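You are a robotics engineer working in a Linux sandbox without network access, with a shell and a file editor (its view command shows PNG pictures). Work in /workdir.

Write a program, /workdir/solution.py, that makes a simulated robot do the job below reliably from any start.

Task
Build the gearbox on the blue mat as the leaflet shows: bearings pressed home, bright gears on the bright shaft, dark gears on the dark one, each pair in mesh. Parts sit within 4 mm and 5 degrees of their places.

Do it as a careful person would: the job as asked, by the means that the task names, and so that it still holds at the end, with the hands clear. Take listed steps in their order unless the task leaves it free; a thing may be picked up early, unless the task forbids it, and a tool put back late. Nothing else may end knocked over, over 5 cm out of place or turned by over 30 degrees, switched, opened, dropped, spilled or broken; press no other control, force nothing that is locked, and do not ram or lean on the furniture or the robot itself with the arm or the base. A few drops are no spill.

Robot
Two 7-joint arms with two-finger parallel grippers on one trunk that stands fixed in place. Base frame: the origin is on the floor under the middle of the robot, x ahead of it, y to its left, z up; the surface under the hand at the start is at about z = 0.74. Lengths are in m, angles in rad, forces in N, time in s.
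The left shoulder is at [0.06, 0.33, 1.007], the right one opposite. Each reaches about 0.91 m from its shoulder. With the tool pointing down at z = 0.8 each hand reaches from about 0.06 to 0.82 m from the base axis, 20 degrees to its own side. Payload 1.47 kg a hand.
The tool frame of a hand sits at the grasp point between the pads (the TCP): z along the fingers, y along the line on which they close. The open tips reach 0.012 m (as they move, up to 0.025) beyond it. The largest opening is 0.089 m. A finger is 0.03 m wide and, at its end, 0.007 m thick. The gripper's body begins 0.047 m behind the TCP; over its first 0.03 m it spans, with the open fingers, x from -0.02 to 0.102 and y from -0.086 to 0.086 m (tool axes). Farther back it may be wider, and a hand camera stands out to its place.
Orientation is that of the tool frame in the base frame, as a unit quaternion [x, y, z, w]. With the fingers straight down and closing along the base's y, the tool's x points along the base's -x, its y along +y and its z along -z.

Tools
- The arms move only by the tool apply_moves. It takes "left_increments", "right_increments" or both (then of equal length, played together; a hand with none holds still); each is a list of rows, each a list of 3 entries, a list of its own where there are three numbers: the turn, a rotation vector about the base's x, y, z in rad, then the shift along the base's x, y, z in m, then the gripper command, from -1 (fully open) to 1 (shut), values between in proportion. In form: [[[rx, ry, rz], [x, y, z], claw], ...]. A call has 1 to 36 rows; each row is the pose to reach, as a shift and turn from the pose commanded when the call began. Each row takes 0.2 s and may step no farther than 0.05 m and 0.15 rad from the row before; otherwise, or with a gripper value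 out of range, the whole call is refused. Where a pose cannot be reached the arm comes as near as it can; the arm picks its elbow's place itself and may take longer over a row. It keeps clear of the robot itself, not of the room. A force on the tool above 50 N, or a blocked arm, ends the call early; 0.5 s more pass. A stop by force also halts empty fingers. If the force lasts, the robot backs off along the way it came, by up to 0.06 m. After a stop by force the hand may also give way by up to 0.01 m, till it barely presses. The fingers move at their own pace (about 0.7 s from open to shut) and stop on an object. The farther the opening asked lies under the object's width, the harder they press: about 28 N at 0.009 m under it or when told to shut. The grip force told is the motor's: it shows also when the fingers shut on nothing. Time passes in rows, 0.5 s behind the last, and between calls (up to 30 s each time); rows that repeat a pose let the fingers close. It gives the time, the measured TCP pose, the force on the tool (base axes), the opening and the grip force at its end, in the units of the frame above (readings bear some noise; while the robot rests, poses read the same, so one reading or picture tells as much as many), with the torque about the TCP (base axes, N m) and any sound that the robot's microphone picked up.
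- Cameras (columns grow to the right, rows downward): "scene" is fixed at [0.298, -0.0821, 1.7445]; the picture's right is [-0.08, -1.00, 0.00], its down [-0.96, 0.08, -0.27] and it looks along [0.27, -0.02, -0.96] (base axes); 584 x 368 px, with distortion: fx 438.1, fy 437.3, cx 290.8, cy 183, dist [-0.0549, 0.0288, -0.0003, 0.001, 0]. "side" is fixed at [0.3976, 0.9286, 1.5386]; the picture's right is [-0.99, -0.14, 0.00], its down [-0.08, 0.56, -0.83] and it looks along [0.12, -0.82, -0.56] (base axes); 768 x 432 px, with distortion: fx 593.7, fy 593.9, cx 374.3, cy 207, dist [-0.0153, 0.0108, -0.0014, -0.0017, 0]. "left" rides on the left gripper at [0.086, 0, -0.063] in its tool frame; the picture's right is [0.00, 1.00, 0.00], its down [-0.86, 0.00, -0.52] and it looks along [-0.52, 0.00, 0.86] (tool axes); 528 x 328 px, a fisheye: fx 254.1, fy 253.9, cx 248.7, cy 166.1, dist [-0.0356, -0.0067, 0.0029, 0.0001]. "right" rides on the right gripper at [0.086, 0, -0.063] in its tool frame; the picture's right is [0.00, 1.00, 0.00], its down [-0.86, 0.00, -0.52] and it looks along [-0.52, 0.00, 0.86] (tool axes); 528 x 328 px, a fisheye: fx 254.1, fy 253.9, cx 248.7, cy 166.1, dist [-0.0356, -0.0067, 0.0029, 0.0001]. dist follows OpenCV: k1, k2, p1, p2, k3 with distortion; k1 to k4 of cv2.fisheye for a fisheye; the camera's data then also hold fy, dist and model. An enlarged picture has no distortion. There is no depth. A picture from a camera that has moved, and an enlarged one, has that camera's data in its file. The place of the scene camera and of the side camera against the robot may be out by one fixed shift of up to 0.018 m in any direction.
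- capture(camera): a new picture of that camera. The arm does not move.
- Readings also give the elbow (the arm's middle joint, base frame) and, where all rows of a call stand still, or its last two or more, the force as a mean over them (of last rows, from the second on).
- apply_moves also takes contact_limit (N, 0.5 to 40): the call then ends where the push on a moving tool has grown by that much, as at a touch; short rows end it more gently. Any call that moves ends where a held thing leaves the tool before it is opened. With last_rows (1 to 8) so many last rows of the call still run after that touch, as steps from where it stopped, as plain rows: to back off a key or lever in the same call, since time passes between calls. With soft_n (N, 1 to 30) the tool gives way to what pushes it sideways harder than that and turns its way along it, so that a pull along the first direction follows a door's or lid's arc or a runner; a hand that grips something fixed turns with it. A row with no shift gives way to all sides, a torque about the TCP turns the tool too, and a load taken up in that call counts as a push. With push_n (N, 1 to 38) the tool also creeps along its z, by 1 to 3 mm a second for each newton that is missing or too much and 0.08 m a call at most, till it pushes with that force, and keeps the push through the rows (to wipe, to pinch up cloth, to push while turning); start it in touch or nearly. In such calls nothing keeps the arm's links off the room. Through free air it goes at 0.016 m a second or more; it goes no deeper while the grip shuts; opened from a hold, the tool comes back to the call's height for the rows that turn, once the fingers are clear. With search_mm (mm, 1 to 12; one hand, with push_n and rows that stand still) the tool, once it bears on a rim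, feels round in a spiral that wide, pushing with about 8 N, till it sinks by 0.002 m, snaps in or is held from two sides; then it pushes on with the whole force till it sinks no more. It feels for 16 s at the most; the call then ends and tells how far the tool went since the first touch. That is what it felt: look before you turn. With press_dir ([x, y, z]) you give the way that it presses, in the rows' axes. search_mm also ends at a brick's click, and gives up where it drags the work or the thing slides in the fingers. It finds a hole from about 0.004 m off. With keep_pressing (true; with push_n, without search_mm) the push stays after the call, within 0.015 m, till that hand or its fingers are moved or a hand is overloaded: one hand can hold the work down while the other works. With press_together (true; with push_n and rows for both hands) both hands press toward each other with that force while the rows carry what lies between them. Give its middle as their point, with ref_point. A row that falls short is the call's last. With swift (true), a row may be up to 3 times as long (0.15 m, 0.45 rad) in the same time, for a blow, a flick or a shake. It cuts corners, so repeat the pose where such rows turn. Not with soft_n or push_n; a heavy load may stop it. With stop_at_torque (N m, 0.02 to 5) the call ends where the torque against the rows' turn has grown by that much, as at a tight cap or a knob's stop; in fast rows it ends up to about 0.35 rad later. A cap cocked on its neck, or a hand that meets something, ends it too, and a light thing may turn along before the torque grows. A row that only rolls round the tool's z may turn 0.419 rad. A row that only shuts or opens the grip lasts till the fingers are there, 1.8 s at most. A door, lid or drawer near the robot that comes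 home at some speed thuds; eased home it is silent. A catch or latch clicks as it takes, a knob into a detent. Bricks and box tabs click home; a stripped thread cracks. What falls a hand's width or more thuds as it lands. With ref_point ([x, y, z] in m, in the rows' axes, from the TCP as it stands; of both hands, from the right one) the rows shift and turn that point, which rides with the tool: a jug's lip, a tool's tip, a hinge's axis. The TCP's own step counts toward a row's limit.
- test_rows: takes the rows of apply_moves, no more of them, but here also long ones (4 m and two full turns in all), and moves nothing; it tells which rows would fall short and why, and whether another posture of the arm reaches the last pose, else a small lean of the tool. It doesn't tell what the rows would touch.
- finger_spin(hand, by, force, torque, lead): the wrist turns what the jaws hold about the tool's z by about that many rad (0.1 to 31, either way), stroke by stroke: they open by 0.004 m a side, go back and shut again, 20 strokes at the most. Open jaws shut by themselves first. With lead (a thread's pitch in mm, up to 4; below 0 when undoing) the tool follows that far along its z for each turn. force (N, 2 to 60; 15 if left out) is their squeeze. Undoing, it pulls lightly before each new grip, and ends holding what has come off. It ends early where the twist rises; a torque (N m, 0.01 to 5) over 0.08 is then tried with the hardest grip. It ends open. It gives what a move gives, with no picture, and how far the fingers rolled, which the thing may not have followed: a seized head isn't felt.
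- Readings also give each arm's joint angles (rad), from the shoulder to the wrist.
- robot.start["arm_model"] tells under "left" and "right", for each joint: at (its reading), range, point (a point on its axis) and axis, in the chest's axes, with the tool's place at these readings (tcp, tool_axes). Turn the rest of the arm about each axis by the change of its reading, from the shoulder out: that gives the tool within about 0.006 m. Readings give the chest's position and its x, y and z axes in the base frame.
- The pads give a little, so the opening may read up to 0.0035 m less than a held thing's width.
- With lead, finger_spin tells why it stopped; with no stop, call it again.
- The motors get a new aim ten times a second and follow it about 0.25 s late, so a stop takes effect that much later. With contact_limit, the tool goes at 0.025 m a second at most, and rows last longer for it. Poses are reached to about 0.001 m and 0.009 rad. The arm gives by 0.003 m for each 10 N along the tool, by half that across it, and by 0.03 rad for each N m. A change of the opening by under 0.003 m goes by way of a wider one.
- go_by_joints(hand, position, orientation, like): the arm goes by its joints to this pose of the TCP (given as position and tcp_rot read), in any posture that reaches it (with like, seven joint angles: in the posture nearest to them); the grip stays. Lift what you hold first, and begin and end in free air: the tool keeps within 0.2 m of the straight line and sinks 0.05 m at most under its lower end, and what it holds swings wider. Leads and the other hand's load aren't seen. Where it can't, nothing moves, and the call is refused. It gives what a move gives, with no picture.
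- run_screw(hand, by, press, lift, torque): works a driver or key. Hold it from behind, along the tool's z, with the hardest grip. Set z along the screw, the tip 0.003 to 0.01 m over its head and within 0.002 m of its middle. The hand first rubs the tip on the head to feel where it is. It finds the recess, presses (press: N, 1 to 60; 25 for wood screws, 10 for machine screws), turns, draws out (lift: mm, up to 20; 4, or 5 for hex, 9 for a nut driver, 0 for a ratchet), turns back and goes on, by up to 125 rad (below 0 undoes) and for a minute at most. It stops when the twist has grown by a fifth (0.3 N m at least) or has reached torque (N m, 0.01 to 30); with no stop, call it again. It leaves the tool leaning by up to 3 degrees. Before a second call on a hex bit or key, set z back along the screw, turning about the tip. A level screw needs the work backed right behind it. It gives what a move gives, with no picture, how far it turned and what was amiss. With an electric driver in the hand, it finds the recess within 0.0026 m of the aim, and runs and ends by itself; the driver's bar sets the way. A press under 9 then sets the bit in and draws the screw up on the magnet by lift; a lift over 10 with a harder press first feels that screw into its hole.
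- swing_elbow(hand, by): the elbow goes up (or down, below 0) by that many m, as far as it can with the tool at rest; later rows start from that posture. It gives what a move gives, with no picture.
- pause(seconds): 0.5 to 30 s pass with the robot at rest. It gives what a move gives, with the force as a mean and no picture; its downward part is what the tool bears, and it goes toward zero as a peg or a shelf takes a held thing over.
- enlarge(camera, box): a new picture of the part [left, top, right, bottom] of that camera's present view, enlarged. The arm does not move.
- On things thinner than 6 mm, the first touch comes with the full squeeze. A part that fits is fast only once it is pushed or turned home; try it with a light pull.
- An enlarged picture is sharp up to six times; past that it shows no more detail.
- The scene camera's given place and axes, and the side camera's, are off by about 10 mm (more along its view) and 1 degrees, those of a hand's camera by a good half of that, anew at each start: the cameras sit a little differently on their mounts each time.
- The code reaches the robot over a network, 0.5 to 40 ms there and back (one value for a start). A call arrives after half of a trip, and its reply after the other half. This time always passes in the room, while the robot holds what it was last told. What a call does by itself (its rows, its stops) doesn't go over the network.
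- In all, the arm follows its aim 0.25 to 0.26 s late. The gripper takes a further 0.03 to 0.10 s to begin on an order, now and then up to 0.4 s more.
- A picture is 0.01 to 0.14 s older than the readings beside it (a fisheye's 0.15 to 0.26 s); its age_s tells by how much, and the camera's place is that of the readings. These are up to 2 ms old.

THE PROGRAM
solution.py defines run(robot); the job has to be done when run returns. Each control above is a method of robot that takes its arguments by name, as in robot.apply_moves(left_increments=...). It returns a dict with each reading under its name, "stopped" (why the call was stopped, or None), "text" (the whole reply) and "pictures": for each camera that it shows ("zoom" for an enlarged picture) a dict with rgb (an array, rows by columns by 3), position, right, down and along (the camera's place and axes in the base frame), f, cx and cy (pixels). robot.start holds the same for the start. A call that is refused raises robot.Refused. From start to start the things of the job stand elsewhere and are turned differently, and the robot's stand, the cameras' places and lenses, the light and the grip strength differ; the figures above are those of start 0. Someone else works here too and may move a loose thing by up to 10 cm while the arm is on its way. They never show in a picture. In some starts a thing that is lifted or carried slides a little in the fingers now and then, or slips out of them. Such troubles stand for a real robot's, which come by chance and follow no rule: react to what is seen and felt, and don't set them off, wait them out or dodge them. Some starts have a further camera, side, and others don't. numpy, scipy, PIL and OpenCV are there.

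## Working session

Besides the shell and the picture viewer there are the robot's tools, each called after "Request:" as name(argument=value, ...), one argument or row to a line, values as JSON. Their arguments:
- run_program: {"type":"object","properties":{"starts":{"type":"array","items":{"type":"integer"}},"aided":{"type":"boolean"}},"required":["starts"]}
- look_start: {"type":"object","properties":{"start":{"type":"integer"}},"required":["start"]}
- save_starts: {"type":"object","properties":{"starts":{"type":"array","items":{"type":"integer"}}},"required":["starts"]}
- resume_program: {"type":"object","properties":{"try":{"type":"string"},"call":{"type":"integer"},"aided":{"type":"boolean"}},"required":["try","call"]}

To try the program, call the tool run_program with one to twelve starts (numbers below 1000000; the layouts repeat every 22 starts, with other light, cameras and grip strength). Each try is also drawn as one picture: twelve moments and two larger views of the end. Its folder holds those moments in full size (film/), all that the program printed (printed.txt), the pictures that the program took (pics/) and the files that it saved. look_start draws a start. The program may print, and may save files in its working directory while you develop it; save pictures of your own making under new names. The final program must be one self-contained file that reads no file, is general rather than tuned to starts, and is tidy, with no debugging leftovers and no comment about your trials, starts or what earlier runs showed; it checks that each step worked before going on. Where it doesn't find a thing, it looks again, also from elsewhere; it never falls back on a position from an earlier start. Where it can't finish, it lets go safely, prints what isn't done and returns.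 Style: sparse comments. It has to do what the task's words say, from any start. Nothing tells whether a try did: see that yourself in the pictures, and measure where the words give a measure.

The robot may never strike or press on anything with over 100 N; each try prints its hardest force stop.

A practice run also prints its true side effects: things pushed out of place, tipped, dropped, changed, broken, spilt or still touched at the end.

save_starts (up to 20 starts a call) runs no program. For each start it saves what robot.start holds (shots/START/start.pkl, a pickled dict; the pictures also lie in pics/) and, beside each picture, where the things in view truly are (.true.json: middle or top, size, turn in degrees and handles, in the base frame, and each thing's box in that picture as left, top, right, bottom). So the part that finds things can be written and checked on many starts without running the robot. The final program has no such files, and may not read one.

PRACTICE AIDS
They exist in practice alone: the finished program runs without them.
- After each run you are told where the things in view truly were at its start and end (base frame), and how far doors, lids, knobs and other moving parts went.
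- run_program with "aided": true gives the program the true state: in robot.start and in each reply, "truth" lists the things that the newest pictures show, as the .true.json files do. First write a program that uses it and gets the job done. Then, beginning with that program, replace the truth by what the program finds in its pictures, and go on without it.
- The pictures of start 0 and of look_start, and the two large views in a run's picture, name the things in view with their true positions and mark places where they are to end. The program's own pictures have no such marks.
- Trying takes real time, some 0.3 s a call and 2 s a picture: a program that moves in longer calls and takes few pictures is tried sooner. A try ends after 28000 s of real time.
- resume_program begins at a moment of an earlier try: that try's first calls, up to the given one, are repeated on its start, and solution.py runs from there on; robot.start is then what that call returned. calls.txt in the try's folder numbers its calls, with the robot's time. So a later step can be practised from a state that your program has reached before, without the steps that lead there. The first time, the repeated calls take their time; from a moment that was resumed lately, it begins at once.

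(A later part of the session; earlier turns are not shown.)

```bash
cd /workdir && cat src/head.py src/util.py src/kin.py src/picture.py
```

```text
"""Builds the gearbox on the blue mat. Lengths are in m and angles in rad unless marked mm."""
import functools
import itertools
import math
import time
from dataclasses import dataclass, replace

import cv2
import numpy as np
from scipy import ndimage
from scipy.optimize import least_squares
from scipy.spatial.transform import Rotation

MM = 0.001
TABLE = 0.74
UP = np.array([0.0, 0.0, 1.0])
DOWN = np.diag([-1.0, 1.0, -1.0])


class Trouble(Exception):
    pass


def norm(v):
    return np.linalg.norm(v, axis=-1)


def unit(v):
    return v / (norm(v)[..., None] + 1e-12)


def wrap(angle, period=2 * math.pi):
    return (angle + period / 2) % period - period / 2


def turn_of(rotvec):
    return Rotation.from_rotvec(rotvec).as_matrix()


def heading(angle):
    return np.stack([np.cos(angle), np.sin(angle), 0 * np.asarray(angle)], -1)


def around(count):
    return np.arange(count) * (2 * math.pi / count)


def at_height(point, z):
    return np.array([point[0], point[1], z])


def hand_rotation(yaw, pitch=0.0):
    """Fingers down, the hand camera looking along yaw; pitch leans the fingers that way."""
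    return turn_of(np.multiply.outer(yaw, UP)) @ turn_of([0, -pitch, 0]) @ DOWN
class Kinematics:
    """One arm's joints, from robot.start["arm_model"]; works on batches of postures."""

    def __init__(self, model, chest, chest_axes):
        self.at = np.array(model["at"])
        self.range = np.array(model["range"])
        self.axes = unit(np.array(model["axis"]) @ chest_axes)
        self.points = np.array(model["point"]) @ chest_axes + chest
        self.tcp = np.array(model["tcp"]) @ chest_axes + chest
        self.tool = (np.array(model["tool_axes"]) @ chest_axes).T
        shoulder, elbow, wrist = self.points[[0, 3, 5]]
        z = self.tool[:, 2]
        self.upper, self.fore = norm(elbow - shoulder), norm(wrist - elbow)
        self.upper_bend = math.acos(abs(self.axes[2] @ unit(elbow - shoulder)))
        self.fore_bend = math.acos(abs(self.axes[4] @ unit(wrist - elbow)))
        self.hand = (self.tcp - wrist) @ z
        side = self.tcp - wrist - self.hand * z
        self.offset = norm(side)
        own = self._axes(wrist[None], z, unit(side)[None])[0][0]
        self.signs = np.sign((own * self.axes).sum(-1))
        self.zero = self._angles(self.axes, self.tool[:, 0])

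    def _axes(self, wrist, z, radial):
        line = wrist - self.points[0]
        span = norm(line)[:, None]
        line = line / span
        cos_s = (self.upper ** 2 + span ** 2 - self.fore ** 2) / (2 * self.upper * span)
        cos_w = (self.fore ** 2 + span ** 2 - self.upper ** 2) / (2 * self.fore * span)
        at_shoulder = np.arccos(np.clip(cos_s, -1, 1)) + self.upper_bend
        at_wrist = np.arccos(np.clip(cos_w, -1, 1)) + self.fore_bend
        out, down = (line * radial).sum(-1, keepdims=True), (line @ z)[:, None]
        ratio = np.cos(at_wrist) / np.hypot(out, down)
        pitch = np.arctan2(down, out) + np.arccos(np.clip(ratio, -1, 1))
        fore = np.cos(pitch) * radial + np.sin(pitch) * z
        below = unit(fore - (fore * line).sum(-1, keepdims=True) * line)
        upper = np.cos(at_shoulder) * line - np.sin(at_shoulder) * below
        one = np.ones_like(line)
        axes = [one * UP, unit(np.cross(UP, upper)), upper, np.cross(line, below), fore, np.cross(z, radial), one * z]
        possible = (span[:, 0] < self.upper + self.fore - 0.008) & (abs(ratio[:, 0]) < 0.995)
        return np.stack(axes, 1), possible

    @staticmethod
    def _angles(axes, tool_x):
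        edge = np.ones_like(axes[..., :1, :])
        before = np.concatenate([edge * [1, 0, 0], axes[..., :-1, :]], -2)
        after = np.concatenate([axes[..., 1:, :], edge * tool_x], -2)
        return np.arctan2((np.cross(before, after) * axes).sum(-1), (before * after).sum(-1))

    def in_reach(self, positions, rotations):
        return norm(positions - self.hand * rotations[..., 2] - self.points[0]) < self.upper + self.fore + self.offset

    def postures(self, position, rotation, swings=np.arange(-1.0, 0.81, 0.1)):
        """Elbow-up joint angles that reach a pose, and the wrist's swing for each."""
        z = rotation[:, 2]
        heading = position - self.hand * z - self.points[0]
        heading = math.atan2(heading[1], heading[0]) + swings
        radial = unit(np.cross(z, np.stack([-np.sin(heading), np.cos(heading), 0 * heading], -1)))
        axes, possible = self._axes(position - self.hand * z - self.offset * radial, z, radial)
        axes = axes[possible] * self.signs[:, None]
        axes = np.concatenate([axes, axes * np.array([1, -1, 1, 1, 1, 1, 1])[:, None]])
        middle = self.range.mean(1)
        joints = middle + wrap(self.at + self._angles(axes, rotation[:, 0]) - self.zero - middle)
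        within = ((joints > self.range[:, 0] + 0.12) & (joints < self.range[:, 1] - 0.12)).all(1)
        return joints[within], np.tile(swings[possible], 2)[within]

    def forward(self, joints):
        """Tool positions and rotations, and the centres of the balls that cover the links."""
        turn, shift = np.tile(np.eye(3), (len(joints), 1, 1)), np.zeros((len(joints), 3))
        points, axes = [], []
        for axis, point, sign, angle in zip(self.axes, self.points, self.signs, (joints - self.at).T):
            points.append(turn @ point + shift)
            axes.append(turn @ axis * sign)
            step = Rotation.from_rotvec(angle[:, None] * axis).as_matrix()
            shift = shift + np.einsum("nij,nj->ni", turn, point - step @ point)
            turn = turn @ step
        shoulder, elbow, wrist, flange = points[0], points[3], points[5], points[6]
        upper, hinge, fore, fork, z = axes[2:]
        balls = [shoulder + 0.19 * upper, elbow - 0.055 * hinge, elbow + 0.04 * hinge, wrist - 0.27 * fore,
                 wrist - 0.17 * fore, wrist - 0.09 * fore + 0.045 * fork, wrist - 0.04 * fore + 0.055 * fork,
                 wrist + 0.055 * fork, wrist - 0.015 * fork, flange - 0.1 * z, flange - 0.05 * z, flange]
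        return turn @ self.tcp + shift, turn @ self.tool, np.stack(balls, 1)


LINK_RADII = np.array([0.065, 0.07, 0.065, 0.06, 0.052, 0.042, 0.042, 0.044, 0.05, 0.045, 0.045, 0.047])
CAMERA_PLACE = np.array([0.086, 0.0, -0.063])
CAMERA_AXES = np.array([[0.0, 1.0, 0.0], [-0.85592, 0.0, -0.51711], [-0.51711, 0.0, 0.85592]])


class Camera:
    """What is learnt about a hand camera: its mount's error (shift, turn) and how it shows grey."""

    def __init__(self):
        self.mount, self.grey = np.zeros(6), np.ones(3)


class Picture:
    def __init__(self, data, camera, opening=0.0):
        self.rgb, self.camera, self.opening = data["rgb"], camera, opening
        self.place = np.array(data["position"])
        left, _, right = np.linalg.svd([data["right"], data["down"], data["along"]])
        self.axes = left @ right
        self.focus = np.array([data["f"], data.get("fy", data["f"])])
        self.centre = np.array([data["cx"], data["cy"]]) - 0.5
        self.fisheye = data["dist"] if data.get("model") == "fisheye" else None
        self.size = np.array(self.rgb.shape[1::-1])
        self.smooth = cv2.GaussianBlur(np.sqrt(self.rgb.astype(np.float32)), (0, 0), 0.8)
        self.field = None

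    @property
    def eye(self):
        return self.place + self.camera.mount[:3] @ self.axes

    def tool(self):
        rotation = self.axes.T @ CAMERA_AXES
        return self.place - rotation @ CAMERA_PLACE, rotation

    def project(self, points):
        local = (points - self.eye) @ (self.axes.T @ turn_of(self.camera.mount[3:]))
        flat, depth = local[..., :2], local[..., 2:]
        if self.fisheye is None:
            return flat / np.maximum(depth, 1e-3) * self.focus + self.centre
        angle = np.arctan2(norm(flat)[..., None], depth)
        bent = angle * (1 + sum(k * angle ** (2 * i + 2) for i, k in enumerate(self.fisheye)))
        return unit(flat) * bent * self.focus + self.centre

    def shows(self, pixels, border=3):
        return ((pixels > border) & (pixels < self.size - 1 - border)).all(-1)

    def past_fingers(self, points):
        position, rotation = self.tool()
        eye, local = (self.eye - position) @ rotation, (points - position) @ rotation
        clear = True
        for face in (0.015, -0.015):
            share = np.minimum((eye[0] - face) / np.maximum(eye[0] - local[..., :1], 1e-6), 1)
            x, y, z = np.moveaxis(eye + share * (local - eye), -1, 0)
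            clear &= (x > 0.016) | (z > 0.028) | ((abs(y) < self.opening / 2) & (z > -0.04))
        return clear

    def sample(self, image, pixels):
        grid = pixels.astype(np.float32).reshape(-1, pixels.shape[-2], 2)
        values = cv2.remap(image, grid, None, cv2.INTER_LINEAR, borderMode=cv2.BORDER_REPLICATE)
        return values.reshape(pixels.shape[:-1] + image.shape[2:])

    def normals(self, points, tangents):
        pixels = self.project(points)
        along = unit(self.project(points + 1e-4 * tangents) - pixels)
        return pixels, along[..., ::-1] * [1, -1]

    def nearest_edges(self, points, tangents, reach):
        """For each point the strongest edge within reach (pixels) across its tangent, and its normal."""
        pixels, normals = self.normals(points, tangents)
        steps = np.arange(-reach - 1, reach + 1.1, 0.5)
        strip = self.sample(self.smooth, pixels[:, None] + steps[:, None] * normals[:, None])
        slope = norm(ndimage.gaussian_filter1d(strip, 1.2, axis=1, order=1, mode="nearest"))
        peaks = (slope[:, 1:-1] > slope[:, :-2]) & (slope[:, 1:-1] >= slope[:, 2:])
        best = (peaks * slope[:, 1:-1] / (1 + (steps[1:-1] / reach * 2) ** 2)).argmax(1)
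        before, top, after = (slope[np.arange(len(best)), best + i] for i in range(3))
        offsets = steps[best + 1] + 0.25 * (before - after) / np.minimum(before - 2 * top + after, -1e-9)
        found = peaks.any(1) & (top > 0.03) & self.shows(pixels, reach + 2)
        return pixels + offsets[:, None] * normals, normals, found

    def edge_support(self, points, tangents, width=None):
        """For each point, from -1 to 1: how well there is an edge along its tangent, peaking within width if given."""
        pixels, normals = self.normals(points, tangents)
        if self.field is None:
            self.field = edge_field(self.smooth)
        support = (self.sample(self.field, pixels) * doubled(normals)).sum(-1)
        if width is None:
            return support
        stride = normals * np.maximum(width * self.focus[0] / norm(points - self.eye), 0.8)[..., None]
        colours = np.array([self.sample(self.smooth, pixels + step * stride) for step in np.arange(-2.5, 3)])
        slopes = (np.diff(colours, axis=0) ** 2).sum(-1)
        return support * np.maximum(slopes[2], 0.5 * slopes[1:4].max(0)) / (slopes.max(0) + 1e-6)

    def colour(self, points):
        return np.median(self.sample(self.smooth, self.project(points)), 0) / self.camera.grey

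    def plan_edges(self, cells):
        """The edge field of the picture laid on a grid of points."""
        pixels = self.project(cells)
        return edge_field(self.sample(self.smooth, pixels)) * self.shows(pixels)[..., None]

    def middle(self):
        ray = np.append((self.size / 2 - self.centre) / self.focus, 1) @ self.axes
        return self.eye + ray * (TABLE - self.eye[2]) / ray[2]


def doubled(directions):
    x, y = directions[..., 0], directions[..., 1]
    return np.stack([x * x - y * y, 2 * x * y], -1)


def edge_field(image):
    """Edge directions as doubled angles, saturating at weak contrast."""
    dx, dy = (cv2.Sobel(image, cv2.CV_32F, *order, scale=1 / 8) for order in ((1, 0), (0, 1)))
    xx, yy, xy = ((a * b) @ np.ones(3, np.float32) for a, b in ((dx, dx), (dy, dy), (dx, dy)))
    return np.dstack([xx - yy, 2 * xy]) / (xx + yy + 0.2 ** 2)[..., None]


def match(field, points, tangents, step):
    """Mean edge support of a flat outline, for its origin at each cell of a plan's edge field."""
    cells = np.round(points[:, :2] / step).astype(int)
    half = abs(cells).max()
    kernel = np.zeros((2 * half + 1, 2 * half + 1, 2), np.float32)
    np.add.at(kernel, tuple((cells + half).T), doubled(tangents[:, :2] * [1, -1]) / len(points))
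    return sum(cv2.filter2D(field[..., i], -1, kernel[..., i], borderType=cv2.BORDER_CONSTANT) for i in range(2))


def square_grid(middle, span, step):
    offsets = np.arange(-span, span, step)
    return middle + np.stack(np.meshgrid(offsets, offsets, 0, indexing="ij"), -1)[:, :, 0]


def circle(centre, radius, count=32):
    angles = around(count)
    return centre + radius * heading(angles), heading(angles + math.pi / 2)


def segment(begin, end, count):
    return np.linspace(begin, end, count + 2)[1:-1], np.tile(unit(np.subtract(end, begin)), (count, 1))


def polygon(corners, spacing):
    corners = np.array(corners, float)
    return joined([segment(a, b, int(norm(b - a) / spacing)) for a, b in zip(corners, np.roll(corners, -1, 0))])


def joined(pieces):
    return tuple(np.concatenate(column) for column in zip(*pieces))


def fit_edges(pictures, outline, guess, spread, reaches):
    """Adjusts values so that outline(values, picture) -> points, tangents lies on the pictures' edges."""
    values = guess
    for reach in reaches:
        edges = [picture.nearest_edges(*outline(values, picture), reach) for picture in pictures]

        def misfit(trial):
            gaps = [((picture.project(outline(trial, picture)[0]) - pixels) * normals).sum(1)[found]
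                    for picture, (pixels, normals, found) in zip(pictures, edges)]
            return np.concatenate([softened(np.concatenate(gaps) / (0.15 * reach)), (trial - guess) / spread])

        values = least_squares(misfit, values, x_scale=spread, max_nfev=8).x
    return values


def softened(residuals):
    return np.sign(residuals) * np.sqrt(np.log1p(residuals ** 2))
```

```bash
cd /workdir && cat src/case.py src/parts.py
```

```text
# The case in mm: origin on the table under the bright shaft, the dark shaft toward -y.
RIM, FLOOR = 54, 38
BRIGHT_SEAT, DARK_SEAT, DRUM_HOLE, SPINDLE_HOLE = (0, 0), (0, -39.74), (50.1, -15.05), (27.4, -78.9)
DOWEL_HOLES = ((-41.08, 24.11), (55.2, -100.47))
BOLT_HOLES = ((33.03, 108.24), (-20.99, 108.22), (55.09, 66.21), (-43.06, 66.21), (66.15, 14.12), (78.22, -50.08),
              (12.06, -112.47), (-32.1, -82.28), (-51.21, -28.07))
RIM_HOLES = [(*hole, 5.05) for hole in DOWEL_HOLES] + [(*hole, 2.84) for hole in BOLT_HOLES]
CRANK = (5.9, 68.3)
CHAMBER = np.array([(*BRIGHT_SEAT, 26.5), (*DARK_SEAT, 42), (*SPINDLE_HOLE, 28), (*DRUM_HOLE, 23)])
CLAMPS = (72.6, -62.4)


class Frame:
    """Something that stands on the table; pose is its x, y, z and yaw. Its own places are in mm."""

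    def __init__(self, pose):
        self.pose = np.array(pose)
        self.turn = turn_of(self.pose[3] * UP)

    def spot(self, place, height=0):
        return self.pose[:3] + self.turn @ [*place, height] * MM

    def lay(self, points, tangents):
        return self.pose[:3] + points @ self.turn.T * MM, tangents @ self.turn.T

    def local(self, points):
        return np.moveaxis((points - self.pose[:3]) @ self.turn / MM, -1, 0)


def rim_holes():
    return [circle(np.array([x, y, RIM]), radius, 24) for x, y, radius in RIM_HOLES]


def chamber_corners(grown=0.0):
    outward = heading(around(360))
    widest = CHAMBER[(outward[:, :2] @ CHAMBER[:, :2].T + CHAMBER[:, 2]).argmax(1)]
    return widest[:, :2] + (widest[:, 2:] + grown) * outward[:, :2]


def rim_outline():
    corners = np.concatenate([chamber_corners(), chamber_corners()[:1]])
    length = np.concatenate([[0], np.cumsum(norm(np.diff(corners, axis=0)))])
    stops = np.linspace(0, length[-1], 160, endpoint=False)
    wall = np.stack([*(np.interp(stops, length, column) for column in corners.T), np.full(160, RIM)], 1)
    crank = circle(np.array([*CRANK, RIM]), 38.7, 100)
    return joined([(wall, unit(np.roll(wall, -1, 0) - np.roll(wall, 1, 0))), crank, *rim_holes()])


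class CaseShape:
    """Distances in plan (mm) to the case's outside, its chamber and its clamps."""
    HALF, STEP = 190, 0.5

    def __init__(self):
        x, y, _ = np.moveaxis(square_grid(0, self.HALF, self.STEP), -1, 0)

        def disc(place, radius):
            return np.hypot(x - place[0], y - place[1]) < radius

        def inside(corners):
            cells = np.round((corners[:, ::-1] + self.HALF) / self.STEP * 16).astype(np.int32)
            return cv2.fillPoly(np.zeros(x.shape, np.uint8), [cells], 1, shift=4) > 0

        body = inside(chamber_corners(6.5)) | disc(CRANK, 45.3) | ((abs(x - 5.7) < 30.5) & (abs(y - 100) < 18.5))
        body |= np.any([disc(hole, 7.3) for hole in BOLT_HOLES] + [disc(hole, 10.4) for hole in DOWEL_HOLES], 0)
        body = self.signed(self.signed(body) < 10) < -10
        bars = np.any([(abs(x - 10) < 84) & (abs(y - at) < 17.5) for at in CLAMPS], 0)
        bolts = np.any([disc((end, at), 9.5) for at in CLAMPS for end in (-62, 85.5)], 0)
        layers = body & ~inside(chamber_corners()), body, bolts, bars
        self.distances = np.dstack([self.signed(layer) for layer in layers]).astype(np.float32)
        self.tops = np.array([RIM, FLOOR, 27, 17])

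    def signed(self, mask):
        return (ndimage.distance_transform_edt(~mask) - ndimage.distance_transform_edt(mask) + mask - 0.5) * self.STEP

    def at(self, x, y):
        last = len(self.distances) - 1
        return self.distances[tuple(np.clip(np.round((v + self.HALF) / self.STEP), 0, last).astype(int) for v in (x, y))]


def locate(pictures, outline, middle, span, step, yaws):
    """The best fit of an outline (mm, on few levels) within span of middle: its score and frame."""
    points, tangents = outline
    cells, best = square_grid(middle[:3], span, step), (-1, None)
    fields = {level: cv2.GaussianBlur(sum(each.plan_edges(cells + level * MM * UP) for each in pictures), (0, 0), 1.0)
              for level in set(points[:, 2])}
    for yaw in yaws:
        turn, score = turn_of(yaw * UP), 0
        for level, field in fields.items():
            on = points[:, 2] == level
            score = score + match(field, points[on] @ turn.T * MM, tangents[on] @ turn.T, step) * on.mean()
        cell = np.unravel_index(score.argmax(), score.shape)
        if score[cell] > best[0]:
            best = score[cell], Frame([*cells[cell], yaw])
    return best


def settle(pictures, outline, frame, reaches):
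    """The frame moved and turned on the table till its outline lies on the pictures' edges."""
    def moved(change):
        return Frame(frame.pose + np.insert(change, 2, 0))

    return moved(fit_edges(pictures, lambda change, _: moved(change).lay(*outline), np.zeros(3), np.array([0.02, 0.02, 0.1]), reaches))


def hole_pixel(picture, points, tangents):
    shifts = square_grid(0, 0.004, 0.0004).reshape(-1, 1, 3)
    guess = shifts[picture.edge_support(points + shifts, tangents).mean(1).argmax(), 0]
    outward = unit(points - points.mean(0))
    x, y, _ = fit_edges([picture], lambda v, _: (points + v * [1, 1, 0] + v[2] * outward, tangents), guess, np.full(3, 0.003), (3, 2))
    pixel = picture.project(points.mean(0) + [x, y, 0])
    return pixel if picture.shows(pixel, 16) else pixel * np.nan


def calibrate(pictures, case):
    """Fits a hand camera's mount to pictures of the rim's holes. Gives the case, and how many holes fit in each."""
    camera, poses = pictures[0].camera, [(picture.place, picture.axes) for picture in pictures]
    guess = np.concatenate([np.zeros(6), case.pose, np.zeros(6 * len(pictures))])
    spread = np.array([0.006] * 3 + [0.012] * 3 + [0.02, 0.02, 0.001, 0.1] + ([0.0003] * 3 + [0.001] * 3) * len(pictures))
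    centres = np.array([(x, y, RIM) for x, y, _ in RIM_HOLES])
    sights = []
    for picture in pictures:
        seen = locate([picture], rim_outline(), case.pose, 0.16, 0.001, case.pose[3] + np.arange(-0.07, 0.08, 0.02))[1]
        sights.append([hole_pixel(picture, *seen.lay(*hole)) for hole in rim_holes()])

    def gaps(values):
        camera.mount = values[:6]
        for picture, (place, axes), error in zip(pictures, poses, values[10:].reshape(-1, 6)):
            picture.place, picture.axes = place + error[:3], axes @ turn_of(error[3:])
        points = Frame(values[6:10]).lay(centres, centres)[0]
        return np.array([picture.project(points) for picture in pictures]) - sights

    def misfit(values, scale):
        return np.concatenate([softened(np.nan_to_num(gaps(values)).ravel() / scale), (values - guess) / spread])

    values = guess
    for scale in (20, 2, 0.25):
        values = least_squares(misfit, values, x_scale=spread, args=[scale]).x
    case = Frame(values[6:10])
    floor = case.lay(*circle(np.array([35, -48, FLOOR]), 12))[0]
    camera.grey = np.median(np.concatenate([each.sample(each.smooth, each.project(floor)) for each in pictures]), 0)
    return case, (norm(gaps(values)) < 0.7).sum(1)
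@dataclass(frozen=True)
class Kind:
    """A turned part, in mm."""
    name: str
    stack: tuple  # (radius, top) of its cylinders from the foot up
    marks: tuple  # (radius, height) of its round edges, the one to look for first
    colour: str
    paint: tuple  # (radius, height) of circles of that colour; a third one lies just outside it
    holds: tuple  # (radius, height of the finger tips) of the ways to hold it, the best first
    teeth: int = 0
    details: tuple = ()  # more edges, seen only from close by

    @property
    def height(self):
        return self.stack[-1][1]

    @property
    def radius(self):
        return max(self.stack)[0]

    @property
    def slender(self):
        return self.height > 1.9 * self.radius

    def cylinders(self):
        return [(radius, low, top) for (radius, top), low in zip(self.stack, [0] + [top for _, top in self.stack])]


def band(inner, outer, level):
    return (0.7 * inner + 0.3 * outer, level), (0.3 * inner + 0.7 * outer, level), (outer + 1.4, level)


def gear(name, teeth, colour, hub, ring):
    tip = 0.9 * teeth + 1.8
    return Kind(name, ((hub, 2), (tip, 10), (hub, 12)), ((ring, 10.1), (hub, 10.1), (6.8, 11.5)), colour,
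                band(hub, ring, 10.1), ((tip - 0.2, 2.5), (tip - 0.2, 4), (tip - 0.2, 5.5)), teeth)


def shaft(name, stub, length, colour):
    return Kind(name, ((6, stub), (9, 23), (6.5, length)), ((4.6, length), (6.5, length - 2.3), (9, 23), (9, stub), (5.2, 0.5)), colour,
                ((2.5, length),), ((6.5, length - 24), (6.5, length - 14)))


BEARING = Kind("bearing", ((14, 10),), ((11.75, 9.3), (8.1, 9.6), (13.8, 9.7), (6.1, 9.4)), "seal", band(8.2, 11.75, 9.3), ((14, 4.5), (14, 5.5)))
COLLAR = Kind("collar", ((11, 9),), ((11, 8.3), (6.6, 8.3)), "gold", band(6.6, 11, 9), ((11, 2.5), (11, 4.5)), details=((10.35, 9), (7.3, 9)))
DOWEL = Kind("dowel", ((5, 20),), ((5, 19.15), (3.15, 19.15), (5, 0.6)), "steel", ((4.1, 19.7),), ((5, 11), (5, 14)),
             details=((4.3, 20), (3.85, 20)))
DRUM = Kind("shift drum", ((6, 16), (16, 70), (7, 84)), ((16, 69.3), (6.2, 84), (16, 16.7), (5.6, 0.3)), "steel", ((3, 84), (13.5, 70)),
            ((16, 51), (16, 60), (7, 73)), details=((15.3, 70), (7, 83.2)))
BRIGHT_SHAFT, DARK_SHAFT = shaft("bright shaft", 20, 102, "steel"), shaft("dark shaft", 20, 92, "dark")
SPINDLE = shaft("spindle", 16, 62, "gold")
PINION = replace(gear("kick pinion", 22, "gold", 9.9, 15.4), paint=band(6.6, 9.4, 12))
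BRIGHT_GEARS = (replace(gear("bright red gear", 13, "seal", 9, 9), marks=((8.85, 12), (7.35, 12), (6.6, 11.3)), paint=band(7.35, 8.85, 12)),
                gear("bright yellow gear", 17, "gold", 9.3, 12.8), gear("bright green gear", 20, "green", 9.3, 14.75),
                gear("bright blue gear", 23, "blue", 10.4, 15.8))
DARK_GEARS = (gear("dark red gear", 31, "red", 14.4, 20), gear("dark yellow gear", 27, "gold", 12.4, 18),
              gear("dark green gear", 24, "green", 10.9, 16.45), gear("dark blue gear", 21, "blue", 9.3, 14.9))
KIT = [BEARING, COLLAR, DOWEL] * 2 + [DRUM, BRIGHT_SHAFT, DARK_SHAFT, SPINDLE, PINION, *BRIGHT_GEARS, *DARK_GEARS]


def slab_gap(*beyond):
    """Distance to a solid, from how far a point lies beyond each of its square-set faces."""
    return np.sqrt(sum(np.maximum(v, 0) ** 2 for v in beyond)) + np.minimum(functools.reduce(np.maximum, beyond), 0)


@dataclass(eq=False)
class Part:
    kind: Kind
    foot: np.ndarray
    axis: np.ndarray
    sights: tuple = ()

    @property
    def score(self):
        return np.mean([score for score, _ in self.sights])

    @property
    def sure(self):
        enough = 1 if not self.kind.slender and self.score > 0.45 else 2
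        return len(self.sights) >= enough and self.score > 0.33

    @property
    def upright(self):
        return self.axis[2] > 0.8

    @property
    def centre(self):
        return self.at(self.kind.height / 2)

    def at(self, height):
        return self.foot + height * MM * self.axis

    def moved(self, shift, turn=(0, 0, 0)):
        axis = turn_of(turn) @ self.axis
        return replace(self, foot=self.centre + shift - axis * self.kind.height / 2 * MM, axis=axis)

    def carried(self, position, rotation):
        return Part(self.kind, position + rotation @ self.foot, rotation @ self.axis)

    def relative(self, position, rotation):
        return Part(self.kind, (self.foot - position) @ rotation, self.axis @ rotation)

    def gap(self, points):
        offset = (points - self.foot) / MM
        along = offset @ self.axis
        out = np.sqrt(np.maximum((offset ** 2).sum(-1) - along ** 2, 0))
        gaps = [slab_gap(out - radius, abs(along - (low + top) / 2) - (top - low) / 2) for radius, low, top in self.kind.cylinders()]
        return np.min(gaps, 0) * MM

    def ring(self, radius, height, count=32):
        first = unit(np.cross(self.axis, [0.0, 1.0, 0.0] if abs(self.axis[2]) > 0.7 else UP))
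        axes = np.array([first, np.cross(self.axis, first), self.axis])
        points, tangents = circle(height * UP, radius, count)
        return self.foot + points @ axes * MM, tangents @ axes

    def balls(self):
        if not self.kind.slender:
            rim = self.ring(self.kind.radius - 5, self.kind.height / 2, 12)[0]
            return np.column_stack([rim, np.full(12, self.kind.height / 2 * MM)])
        return np.array([(*self.at(height), radius * MM) for radius, low, top in self.kind.cylinders()
                         for height in np.arange(low + min(radius, (top - low) / 2), top, radius)])

    def flipped(self):
        return replace(self, foot=self.at(self.kind.height), axis=-self.axis)

    def outline(self, eye, close=False):
        kind = self.kind
        pieces = [self.ring(*mark) for mark in kind.marks + kind.details * close]
        if kind.slender or not (self.upright or kind.teeth):
            sight = eye - self.centre
            sight -= sight @ self.axis * self.axis
            for radius, low, top in kind.cylinders():
                lean = min(radius * MM / norm(sight), 1.0)
                for side in (-1, 1):
                    out = (side * math.sqrt(1 - lean ** 2) * np.cross(self.axis, unit(sight)) + lean * unit(sight)) * radius * MM
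                    count = int((top - low) / (4 if self.upright else 2 if kind.height > 40 else 1))
                    pieces.append(segment(self.at(low) + out, self.at(top) + out, count))
        return joined(pieces)
```

```bash
cd /workdir && cat src/bench.py src/sight.py
```

```text
MAT_HALF, MAT_FROM_CASE = (260, 375), (106, -5.5)
LEAFLET_HALF, LEAFLET_TOP, LEAFLET_FROM_CASE = 210, (148, 257), (173, 1.5)
RACK_HALF, RACK_STEPS = 95, ((-40, 0, 10), (0, 43, 25))
RACK_HOLES = [(21.5, y, 25, 6.5) for y in (-70.5, -20.5, 24.5, 70)] + [(-22.5, y, 10, 5.7) for y in (-0.5, 48.5)]
RAY_STOPS = np.concatenate([np.arange(2, 130, 4), np.arange(130, 260, 15)]) * MM


def mat_outline():
    return polygon([(a * MAT_HALF[0], b * MAT_HALF[1], 0) for a, b in ((-1, -1), (-1, 1), (1, 1), (1, -1))], 10)


def leaflet_outline():
    back, top = LEAFLET_TOP
    return polygon([(0, -LEAFLET_HALF, 3), (0, LEAFLET_HALF, 3), (back, LEAFLET_HALF, top), (back, -LEAFLET_HALF, top)], 6)


def rack_outline():
    steps = [polygon([(near, -RACK_HALF, top), (near, RACK_HALF, top), (far, RACK_HALF, top), (far, -RACK_HALF, top)], 4)
             for near, far, top in RACK_STEPS]
    return joined(steps + [circle(np.array(hole[:3]), hole[3], 16) for hole in RACK_HOLES])


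class Bench:
    """What stands on the table, as far as it is known."""

    def __init__(self):
        self.shape = CaseShape()
        self.case = self.mat = self.leaflet = self.rack = None
        self.loose, self.fitted = [], []
        self.surveyed = False

    def set_case(self, case):
        self.case = case
        self.mat, self.leaflet = (Frame([*case.spot(place), case.pose[3]]) for place in (MAT_FROM_CASE, LEAFLET_FROM_CASE))

    def room_gap(self, points):
        x, y, z = self.mat.local(points)
        left = MAT_HALF[1] + 15 - y
        gaps = [z, MAT_HALF[0] + 13 - x, y + MAT_HALF[1] + 13, slab_gap(left, -MAT_HALF[0] - x, z - 110), slab_gap(left + 15, 40 - x, z - 280)]
        x, y, z = self.leaflet.local(points)
        back, top = LEAFLET_TOP
        face = (z * back - (x + 3) * top) / math.hypot(back, top)
        return np.min([*gaps, slab_gap(np.maximum(face, z - top - 5), abs(y) - LEAFLET_HALF - 2)], 0) * MM

    def fixture_gap(self, points):
        x, y, z = self.case.local(points)
        gaps = slab_gap(self.shape.at(x, y), z[..., None] - self.shape.tops).min(-1)
        if self.rack:
            x, y, z = self.rack.local(points)
            for near, far, top in RACK_STEPS:
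                gaps = np.minimum(gaps, slab_gap(np.maximum(near - x, x - far), abs(y) - RACK_HALF, z - top))
        return gaps * MM

    def solid_gap(self, points, without=None):
        """Distance from each point to the nearest known thing; exact up to 0.06."""
        gaps = np.minimum(self.room_gap(points), 0.12)
        low = points[..., 2] < TABLE + 0.2
        near = points[low]
        if len(near):
            least, (first, last) = self.fixture_gap(near), (near.min(0), near.max(0))
            for part in self.loose + self.fitted:
                if part is not without and norm(part.centre - np.clip(part.centre, first, last)) < 0.12:
                    close = abs(near - part.centre).max(1) < 0.12
                    least[close] = np.minimum(least[close], part.gap(near[close]))
            gaps[low] = np.minimum(gaps[low], least)
        return gaps

    def gap(self, points, without=None):
        """As solid_gap, but keeping high over whatever has not been looked at yet."""
        x, y, z = np.moveaxis(points, -1, 0)
        if self.case is None:
            return np.min([z - TABLE - 0.12, y + 0.47, np.maximum(0.73 - x, z - TABLE - 0.28)], 0)
        return np.minimum(self.solid_gap(points, without), 0.12 if self.surveyed else z - TABLE - 0.11)

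    def hidden(self, points, eye, without=None):
        rays = points[..., None, :] + unit(eye - points)[..., None, :] * RAY_STOPS[:, None]
        return (self.solid_gap(rays, without) < -0.0004).any(-1)

    def support(self, points):
        """Height (mm) of the level that a loose part would stand on at each place; nan where none could."""
        x, y, _ = self.case.local(points)
        inside = self.shape.at(x, y) < -2
        height = (inside * self.shape.tops).max(-1).astype(float)
        height[inside[..., :3].any(-1)] = np.nan
        if self.rack:
            x, y, _ = self.rack.local(points)
            for near, _, top in RACK_STEPS:
                height[(near + 3 < x) & (x < RACK_STEPS[1][1] - 3) & (abs(y) < RACK_HALF - 3)] = top
        height[self.room_gap(points * [1, 1, 0] + (TABLE + 0.008) * UP) < 0] = np.nan
        return height

    def rack_places(self, kind):
        return [Part(kind, self.rack.spot((x, y), top - 20), UP) for x, y, top, _ in RACK_HOLES if top > 20 and self.rack]

    def skyline(self, point):
        """The top of what stands in the case, for a point in it; else of the table."""
        if self.shape.at(*self.case.local(point)[:2])[1] > 0:
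            return self.case.pose[2]
        return max([self.case.spot((0, 0), RIM)[2]] + [part.at(part.kind.height)[2] for part in self.fitted])

    def free_spot(self, kind):
        """Where to stand a part down, in easy reach of both arms."""
        if kind in (BRIGHT_SHAFT, DARK_SHAFT):
            return max(self.rack_places(kind), key=lambda place: min([norm(place.foot - part.foot) for part in self.loose] + [0.09]))
        middle = self.case.spot((-115, 60))
        cells = square_grid(middle, 0.16, 0.01).reshape(-1, 3)
        cells = cells[(self.mat.local(cells)[0] > -MAT_HALF[0] - 50) & (self.support(cells) == 0)]
        room = np.min([self.fixture_gap(cells + 0.008 * UP)] + [part.gap(cells + 0.008 * UP) for part in self.loose], 0)
        return Part(kind, cells[(np.minimum(room - kind.radius * MM, 0.04) - 0.08 * norm(cells - middle)).argmax()], UP)
PLAN_STEP = 0.0008
LEAST_TINTS = {"red": (0.07, -0.033, -0.037), "seal": (0.036, -0.016, -0.02), "gold": (0.036, 0.014, -0.05),
               "green": (-0.04, 0.05, -0.01), "blue": (-0.06, -0.012, 0.072)}
SLIDE_FLAT = np.array([[0.003, 0, 0, 0, 0, 0], [0, 0.003, 0, 0, 0, 0]])
SLIDE_AND_SPIN = np.array([*SLIDE_FLAT, [0, 0, 0, 0, 0, 0.06]])


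def peaks(score, count):
    cells = np.argwhere((score == cv2.dilate(score, np.ones((9, 9)))) & (score > 0.15))
    return sorted(map(tuple, cells), key=lambda cell: -score[cell])[:count]


def ground(bench, picture, step):
    """A grid over what a picture shows, laid on whatever a part could stand on; and where one could."""
    middle = at_height(picture.middle(), bench.case.pose[2])
    cells = square_grid(middle, min(0.2, 0.7 * norm(middle - picture.eye) * picture.size[0] / picture.focus[0]), step)
    support = cv2.resize(bench.support(cells[1::3, 1::3]), cells.shape[:2], interpolation=cv2.INTER_NEAREST)
    return cells + np.nan_to_num(support)[..., None] * MM * UP, np.isfinite(support)


def standing_guesses(bench, picture, kinds):
    feet, possible = ground(bench, picture, PLAN_STEP)
    fields, guesses = {}, []
    for kind in kinds:
        if kind in (BRIGHT_SHAFT, DARK_SHAFT, SPINDLE):
            guesses += bench.rack_places(kind)
        if kind in (BRIGHT_SHAFT, DARK_SHAFT):
            continue
        level = kind.marks[0][1]
        if round(level / 3) not in fields:
            fields[round(level / 3)] = picture.plan_edges(feet + level * MM * UP)
        rings = joined([circle(0, radius * MM, 64) for radius, height in kind.marks if abs(height - level) < 2])
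        score = match(fields[round(level / 3)], *rings, PLAN_STEP) * possible
        guesses += [Part(kind, feet[cell].copy(), UP) for cell in peaks(score, 16 if kind.slender else 4)]
    return guesses


def lying(kind, place, yaw):
    slope = 2.5 / (kind.height - 23) if kind.stack[1:2] == ((9, 23),) else 0
    axis = unit(heading(yaw) - slope * UP)
    lift = kind.radius - slope * (kind.height / 2 - 23)
    return Part(kind, place + (lift * UP - kind.height / 2 * axis) * MM, axis)


def lying_guesses(bench, picture, kinds):
    guesses = []
    for kind in kinds:
        step = 1.6 * PLAN_STEP if kind.height > 40 else PLAN_STEP
        places, possible = ground(bench, picture, step)
        field = cv2.GaussianBlur(picture.plan_edges(places + kind.radius * MM * UP), (0, 0), 1.0)
        best, yaws = np.zeros(possible.shape, np.float32), np.zeros(possible.shape)
        for yaw in np.arange(0, math.pi, 0.08 if kind.height > 40 else 0.2):
            points, tangents = lying(kind, np.zeros(3), yaw).outline(UP)
            level = abs(tangents[:, 2]) < 0.7
            score = match(field, points[level], unit(tangents[level] * [1, 1, 0]), step) * possible
            yaws[score > best], best = yaw, np.maximum(best, score)
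        guesses += [lying(kind, places[cell], yaws[cell] + flip) for cell in peaks(best, 3) for flip in (0, math.pi)]
    return guesses


def seen_outline(bench, part, picture, known=None):
    """Which points of the part's outline the picture shows; None if too few."""
    points = part.outline(picture.eye)[0]
    shown = picture.shows(picture.project(points)) & picture.past_fingers(points)
    if shown.mean() < 0.4 or not picture.shows(picture.project(part.at(part.kind.height))):
        return None
    rays = points[:, None] + unit(picture.eye - points)[:, None] * RAY_STOPS[:24, None]
    facing = part.gap(rays).min(1) > -0.0004
    shown &= facing & ~bench.hidden(points, picture.eye, known)
    return shown if shown.sum() > 0.55 * facing.sum() else None


def ramp(value, low, high):
    return float(np.clip((value - low) / (high - low), 0, 1))


def paint_match(part, picture):
    kind = part.kind
    if part.upright or not kind.slender:
        colours = np.array([picture.colour(part.ring(*ring)[0]) for ring in kind.paint])
    else:
        colours = picture.colour(segment(part.at(0.25 * kind.height), part.at(0.85 * kind.height), 20)[0] + 0.004 * UP)[None]
    levels, tints = colours[:2].mean(1), colours / (colours.sum(1, keepdims=True) + 1e-6) - 1 / 3
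    if kind.colour not in LEAST_TINTS:
        shade = ramp(levels.min(), 0.62, 0.8) if kind.colour == "steel" else ramp(levels[0], 0.82, 0.7) * ramp(levels[0], 0.3, 0.42)
        return shade * ramp(norm(tints).max(), 0.05, 0.03)
    least = np.array(LEAST_TINTS[kind.colour])
    amounts = tints @ least / (least @ least)
    ends = ramp(amounts[2] / max(amounts[:2].min(), 1e-6), 1, 0.7) if len(amounts) > 2 else ramp(levels[0], 0.45, 0.6)
    return ramp(amounts[:2].min(), 0.4, 0.9) * ramp(unit(tints[:2].mean(0)) @ unit(least), 0.86, 0.95) * ends


def tooth_match(part, picture):
    teeth = part.kind.teeth
    if not teeth:
        return 1.0
    colours = picture.sample(picture.smooth, picture.project(part.ring(0.9 * teeth, 9.5, 8 * teeth)[0]))
    power = (abs(np.fft.rfft(colours, axis=0) / len(colours)) ** 2).sum(1)
    return min(1.0, 0.4 + 1.2 * math.sqrt(power[teeth] / (power[8:teeth + 8].sum() + 0.005)))


def sighted(bench, part, picture, known=None, span=0.004, freedoms=None):
    """The part fitted to one picture near where it is thought to be, with its score from 0 to 1; None if not shown."""
    shown = seen_outline(bench, part, picture, known)
    if shown is None:
        return None
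    if freedoms is None:
        freedoms = SLIDE_FLAT if part.upright else SLIDE_AND_SPIN

    def outline(placed):
        return [values[shown] for values in placed.outline(picture.eye)]

    def changed(amounts):
        change = amounts @ freedoms
        return part.moved(change[:3], change[3:])

    if span:
        shifts = square_grid(0, span, 0.0008).reshape(-1, 3)[:, :2] @ unit(freedoms[:2, :3])
        points, tangents = outline(part)
        support = picture.edge_support(points[::2] + shifts[:, None], tangents[::2], 0.0009).mean(1)
        part = part.moved(shifts[support.argmax()])
    scale = picture.focus[0] / norm(picture.eye - part.centre)
    reaches = [max(1.5, width * scale) for width in ((0.001, 0.0006) if part.upright else (0.0025, 0.0012, 0.0007))]
    part = changed(fit_edges([picture], lambda amounts, _: outline(changed(amounts)), np.zeros(len(freedoms)), np.ones(len(freedoms)), reaches))
    score = max(picture.edge_support(*outline(part), 0.0007).mean(), 0) * paint_match(part, picture) * tooth_match(part, picture)
    return replace(part, sights=((score, picture.eye),))


def fair_sight(part, picture):
    sight = picture.eye - part.centre
    return norm(sight) < 0.52 and unit(sight)[2] > 0.6


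def clashes(part, other):
    balls = part.balls()
    return (other.gap(balls[:, :3]) - balls[:, 3]).min() < -0.003


def recheck(bench, picture):
    """Corrects the known loose parts by a picture, and forgets those that it shows are not there."""
    for part in sorted(bench.loose, key=lambda each: each.score):
        found = sighted(bench, part, picture, part) if fair_sight(part, picture) else None
        if found is None:
            continue
        if found.score < (0.15 if part.sure else 0.24):
            bench.loose.remove(part)
            continue
        if norm(picture.eye - part.centre) < 1.2 * min(norm(eye - part.centre) for _, eye in part.sights) + 0.05:
            part.foot, part.axis = found.foot, found.axis
        part.sights += found.sights


def discover(bench, picture, guesses):
    """Adds the guesses that a picture bears out, in place of weaker ones at the same spot."""
    found = []
    for guess in guesses:
        rivals = [part for part in bench.loose if clashes(guess, part)]
        if any(part.score > 0.6 or (part.kind == guess.kind and part.axis @ guess.axis > 0.9) for part in rivals):
            continue
        if fair_sight(guess, picture) and paint_match(guess, picture) > 0.15:
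            found.append(sighted(bench, guess, picture, next(iter(rivals), None), 0.007 if guess.kind.height > 40 else 0))
    for part in sorted((each for each in found if each and each.score > 0.33), key=lambda each: -each.score):
        rivals = [other for other in bench.loose if clashes(part, other)]
        if all(part.score > other.score + 0.1 * other.sure for other in rivals) and not any(clashes(part, other) for other in bench.fitted):
            if rivals or seen_outline(bench, part, picture) is not None:
                bench.loose = [other for other in bench.loose if other not in rivals] + [part]
```

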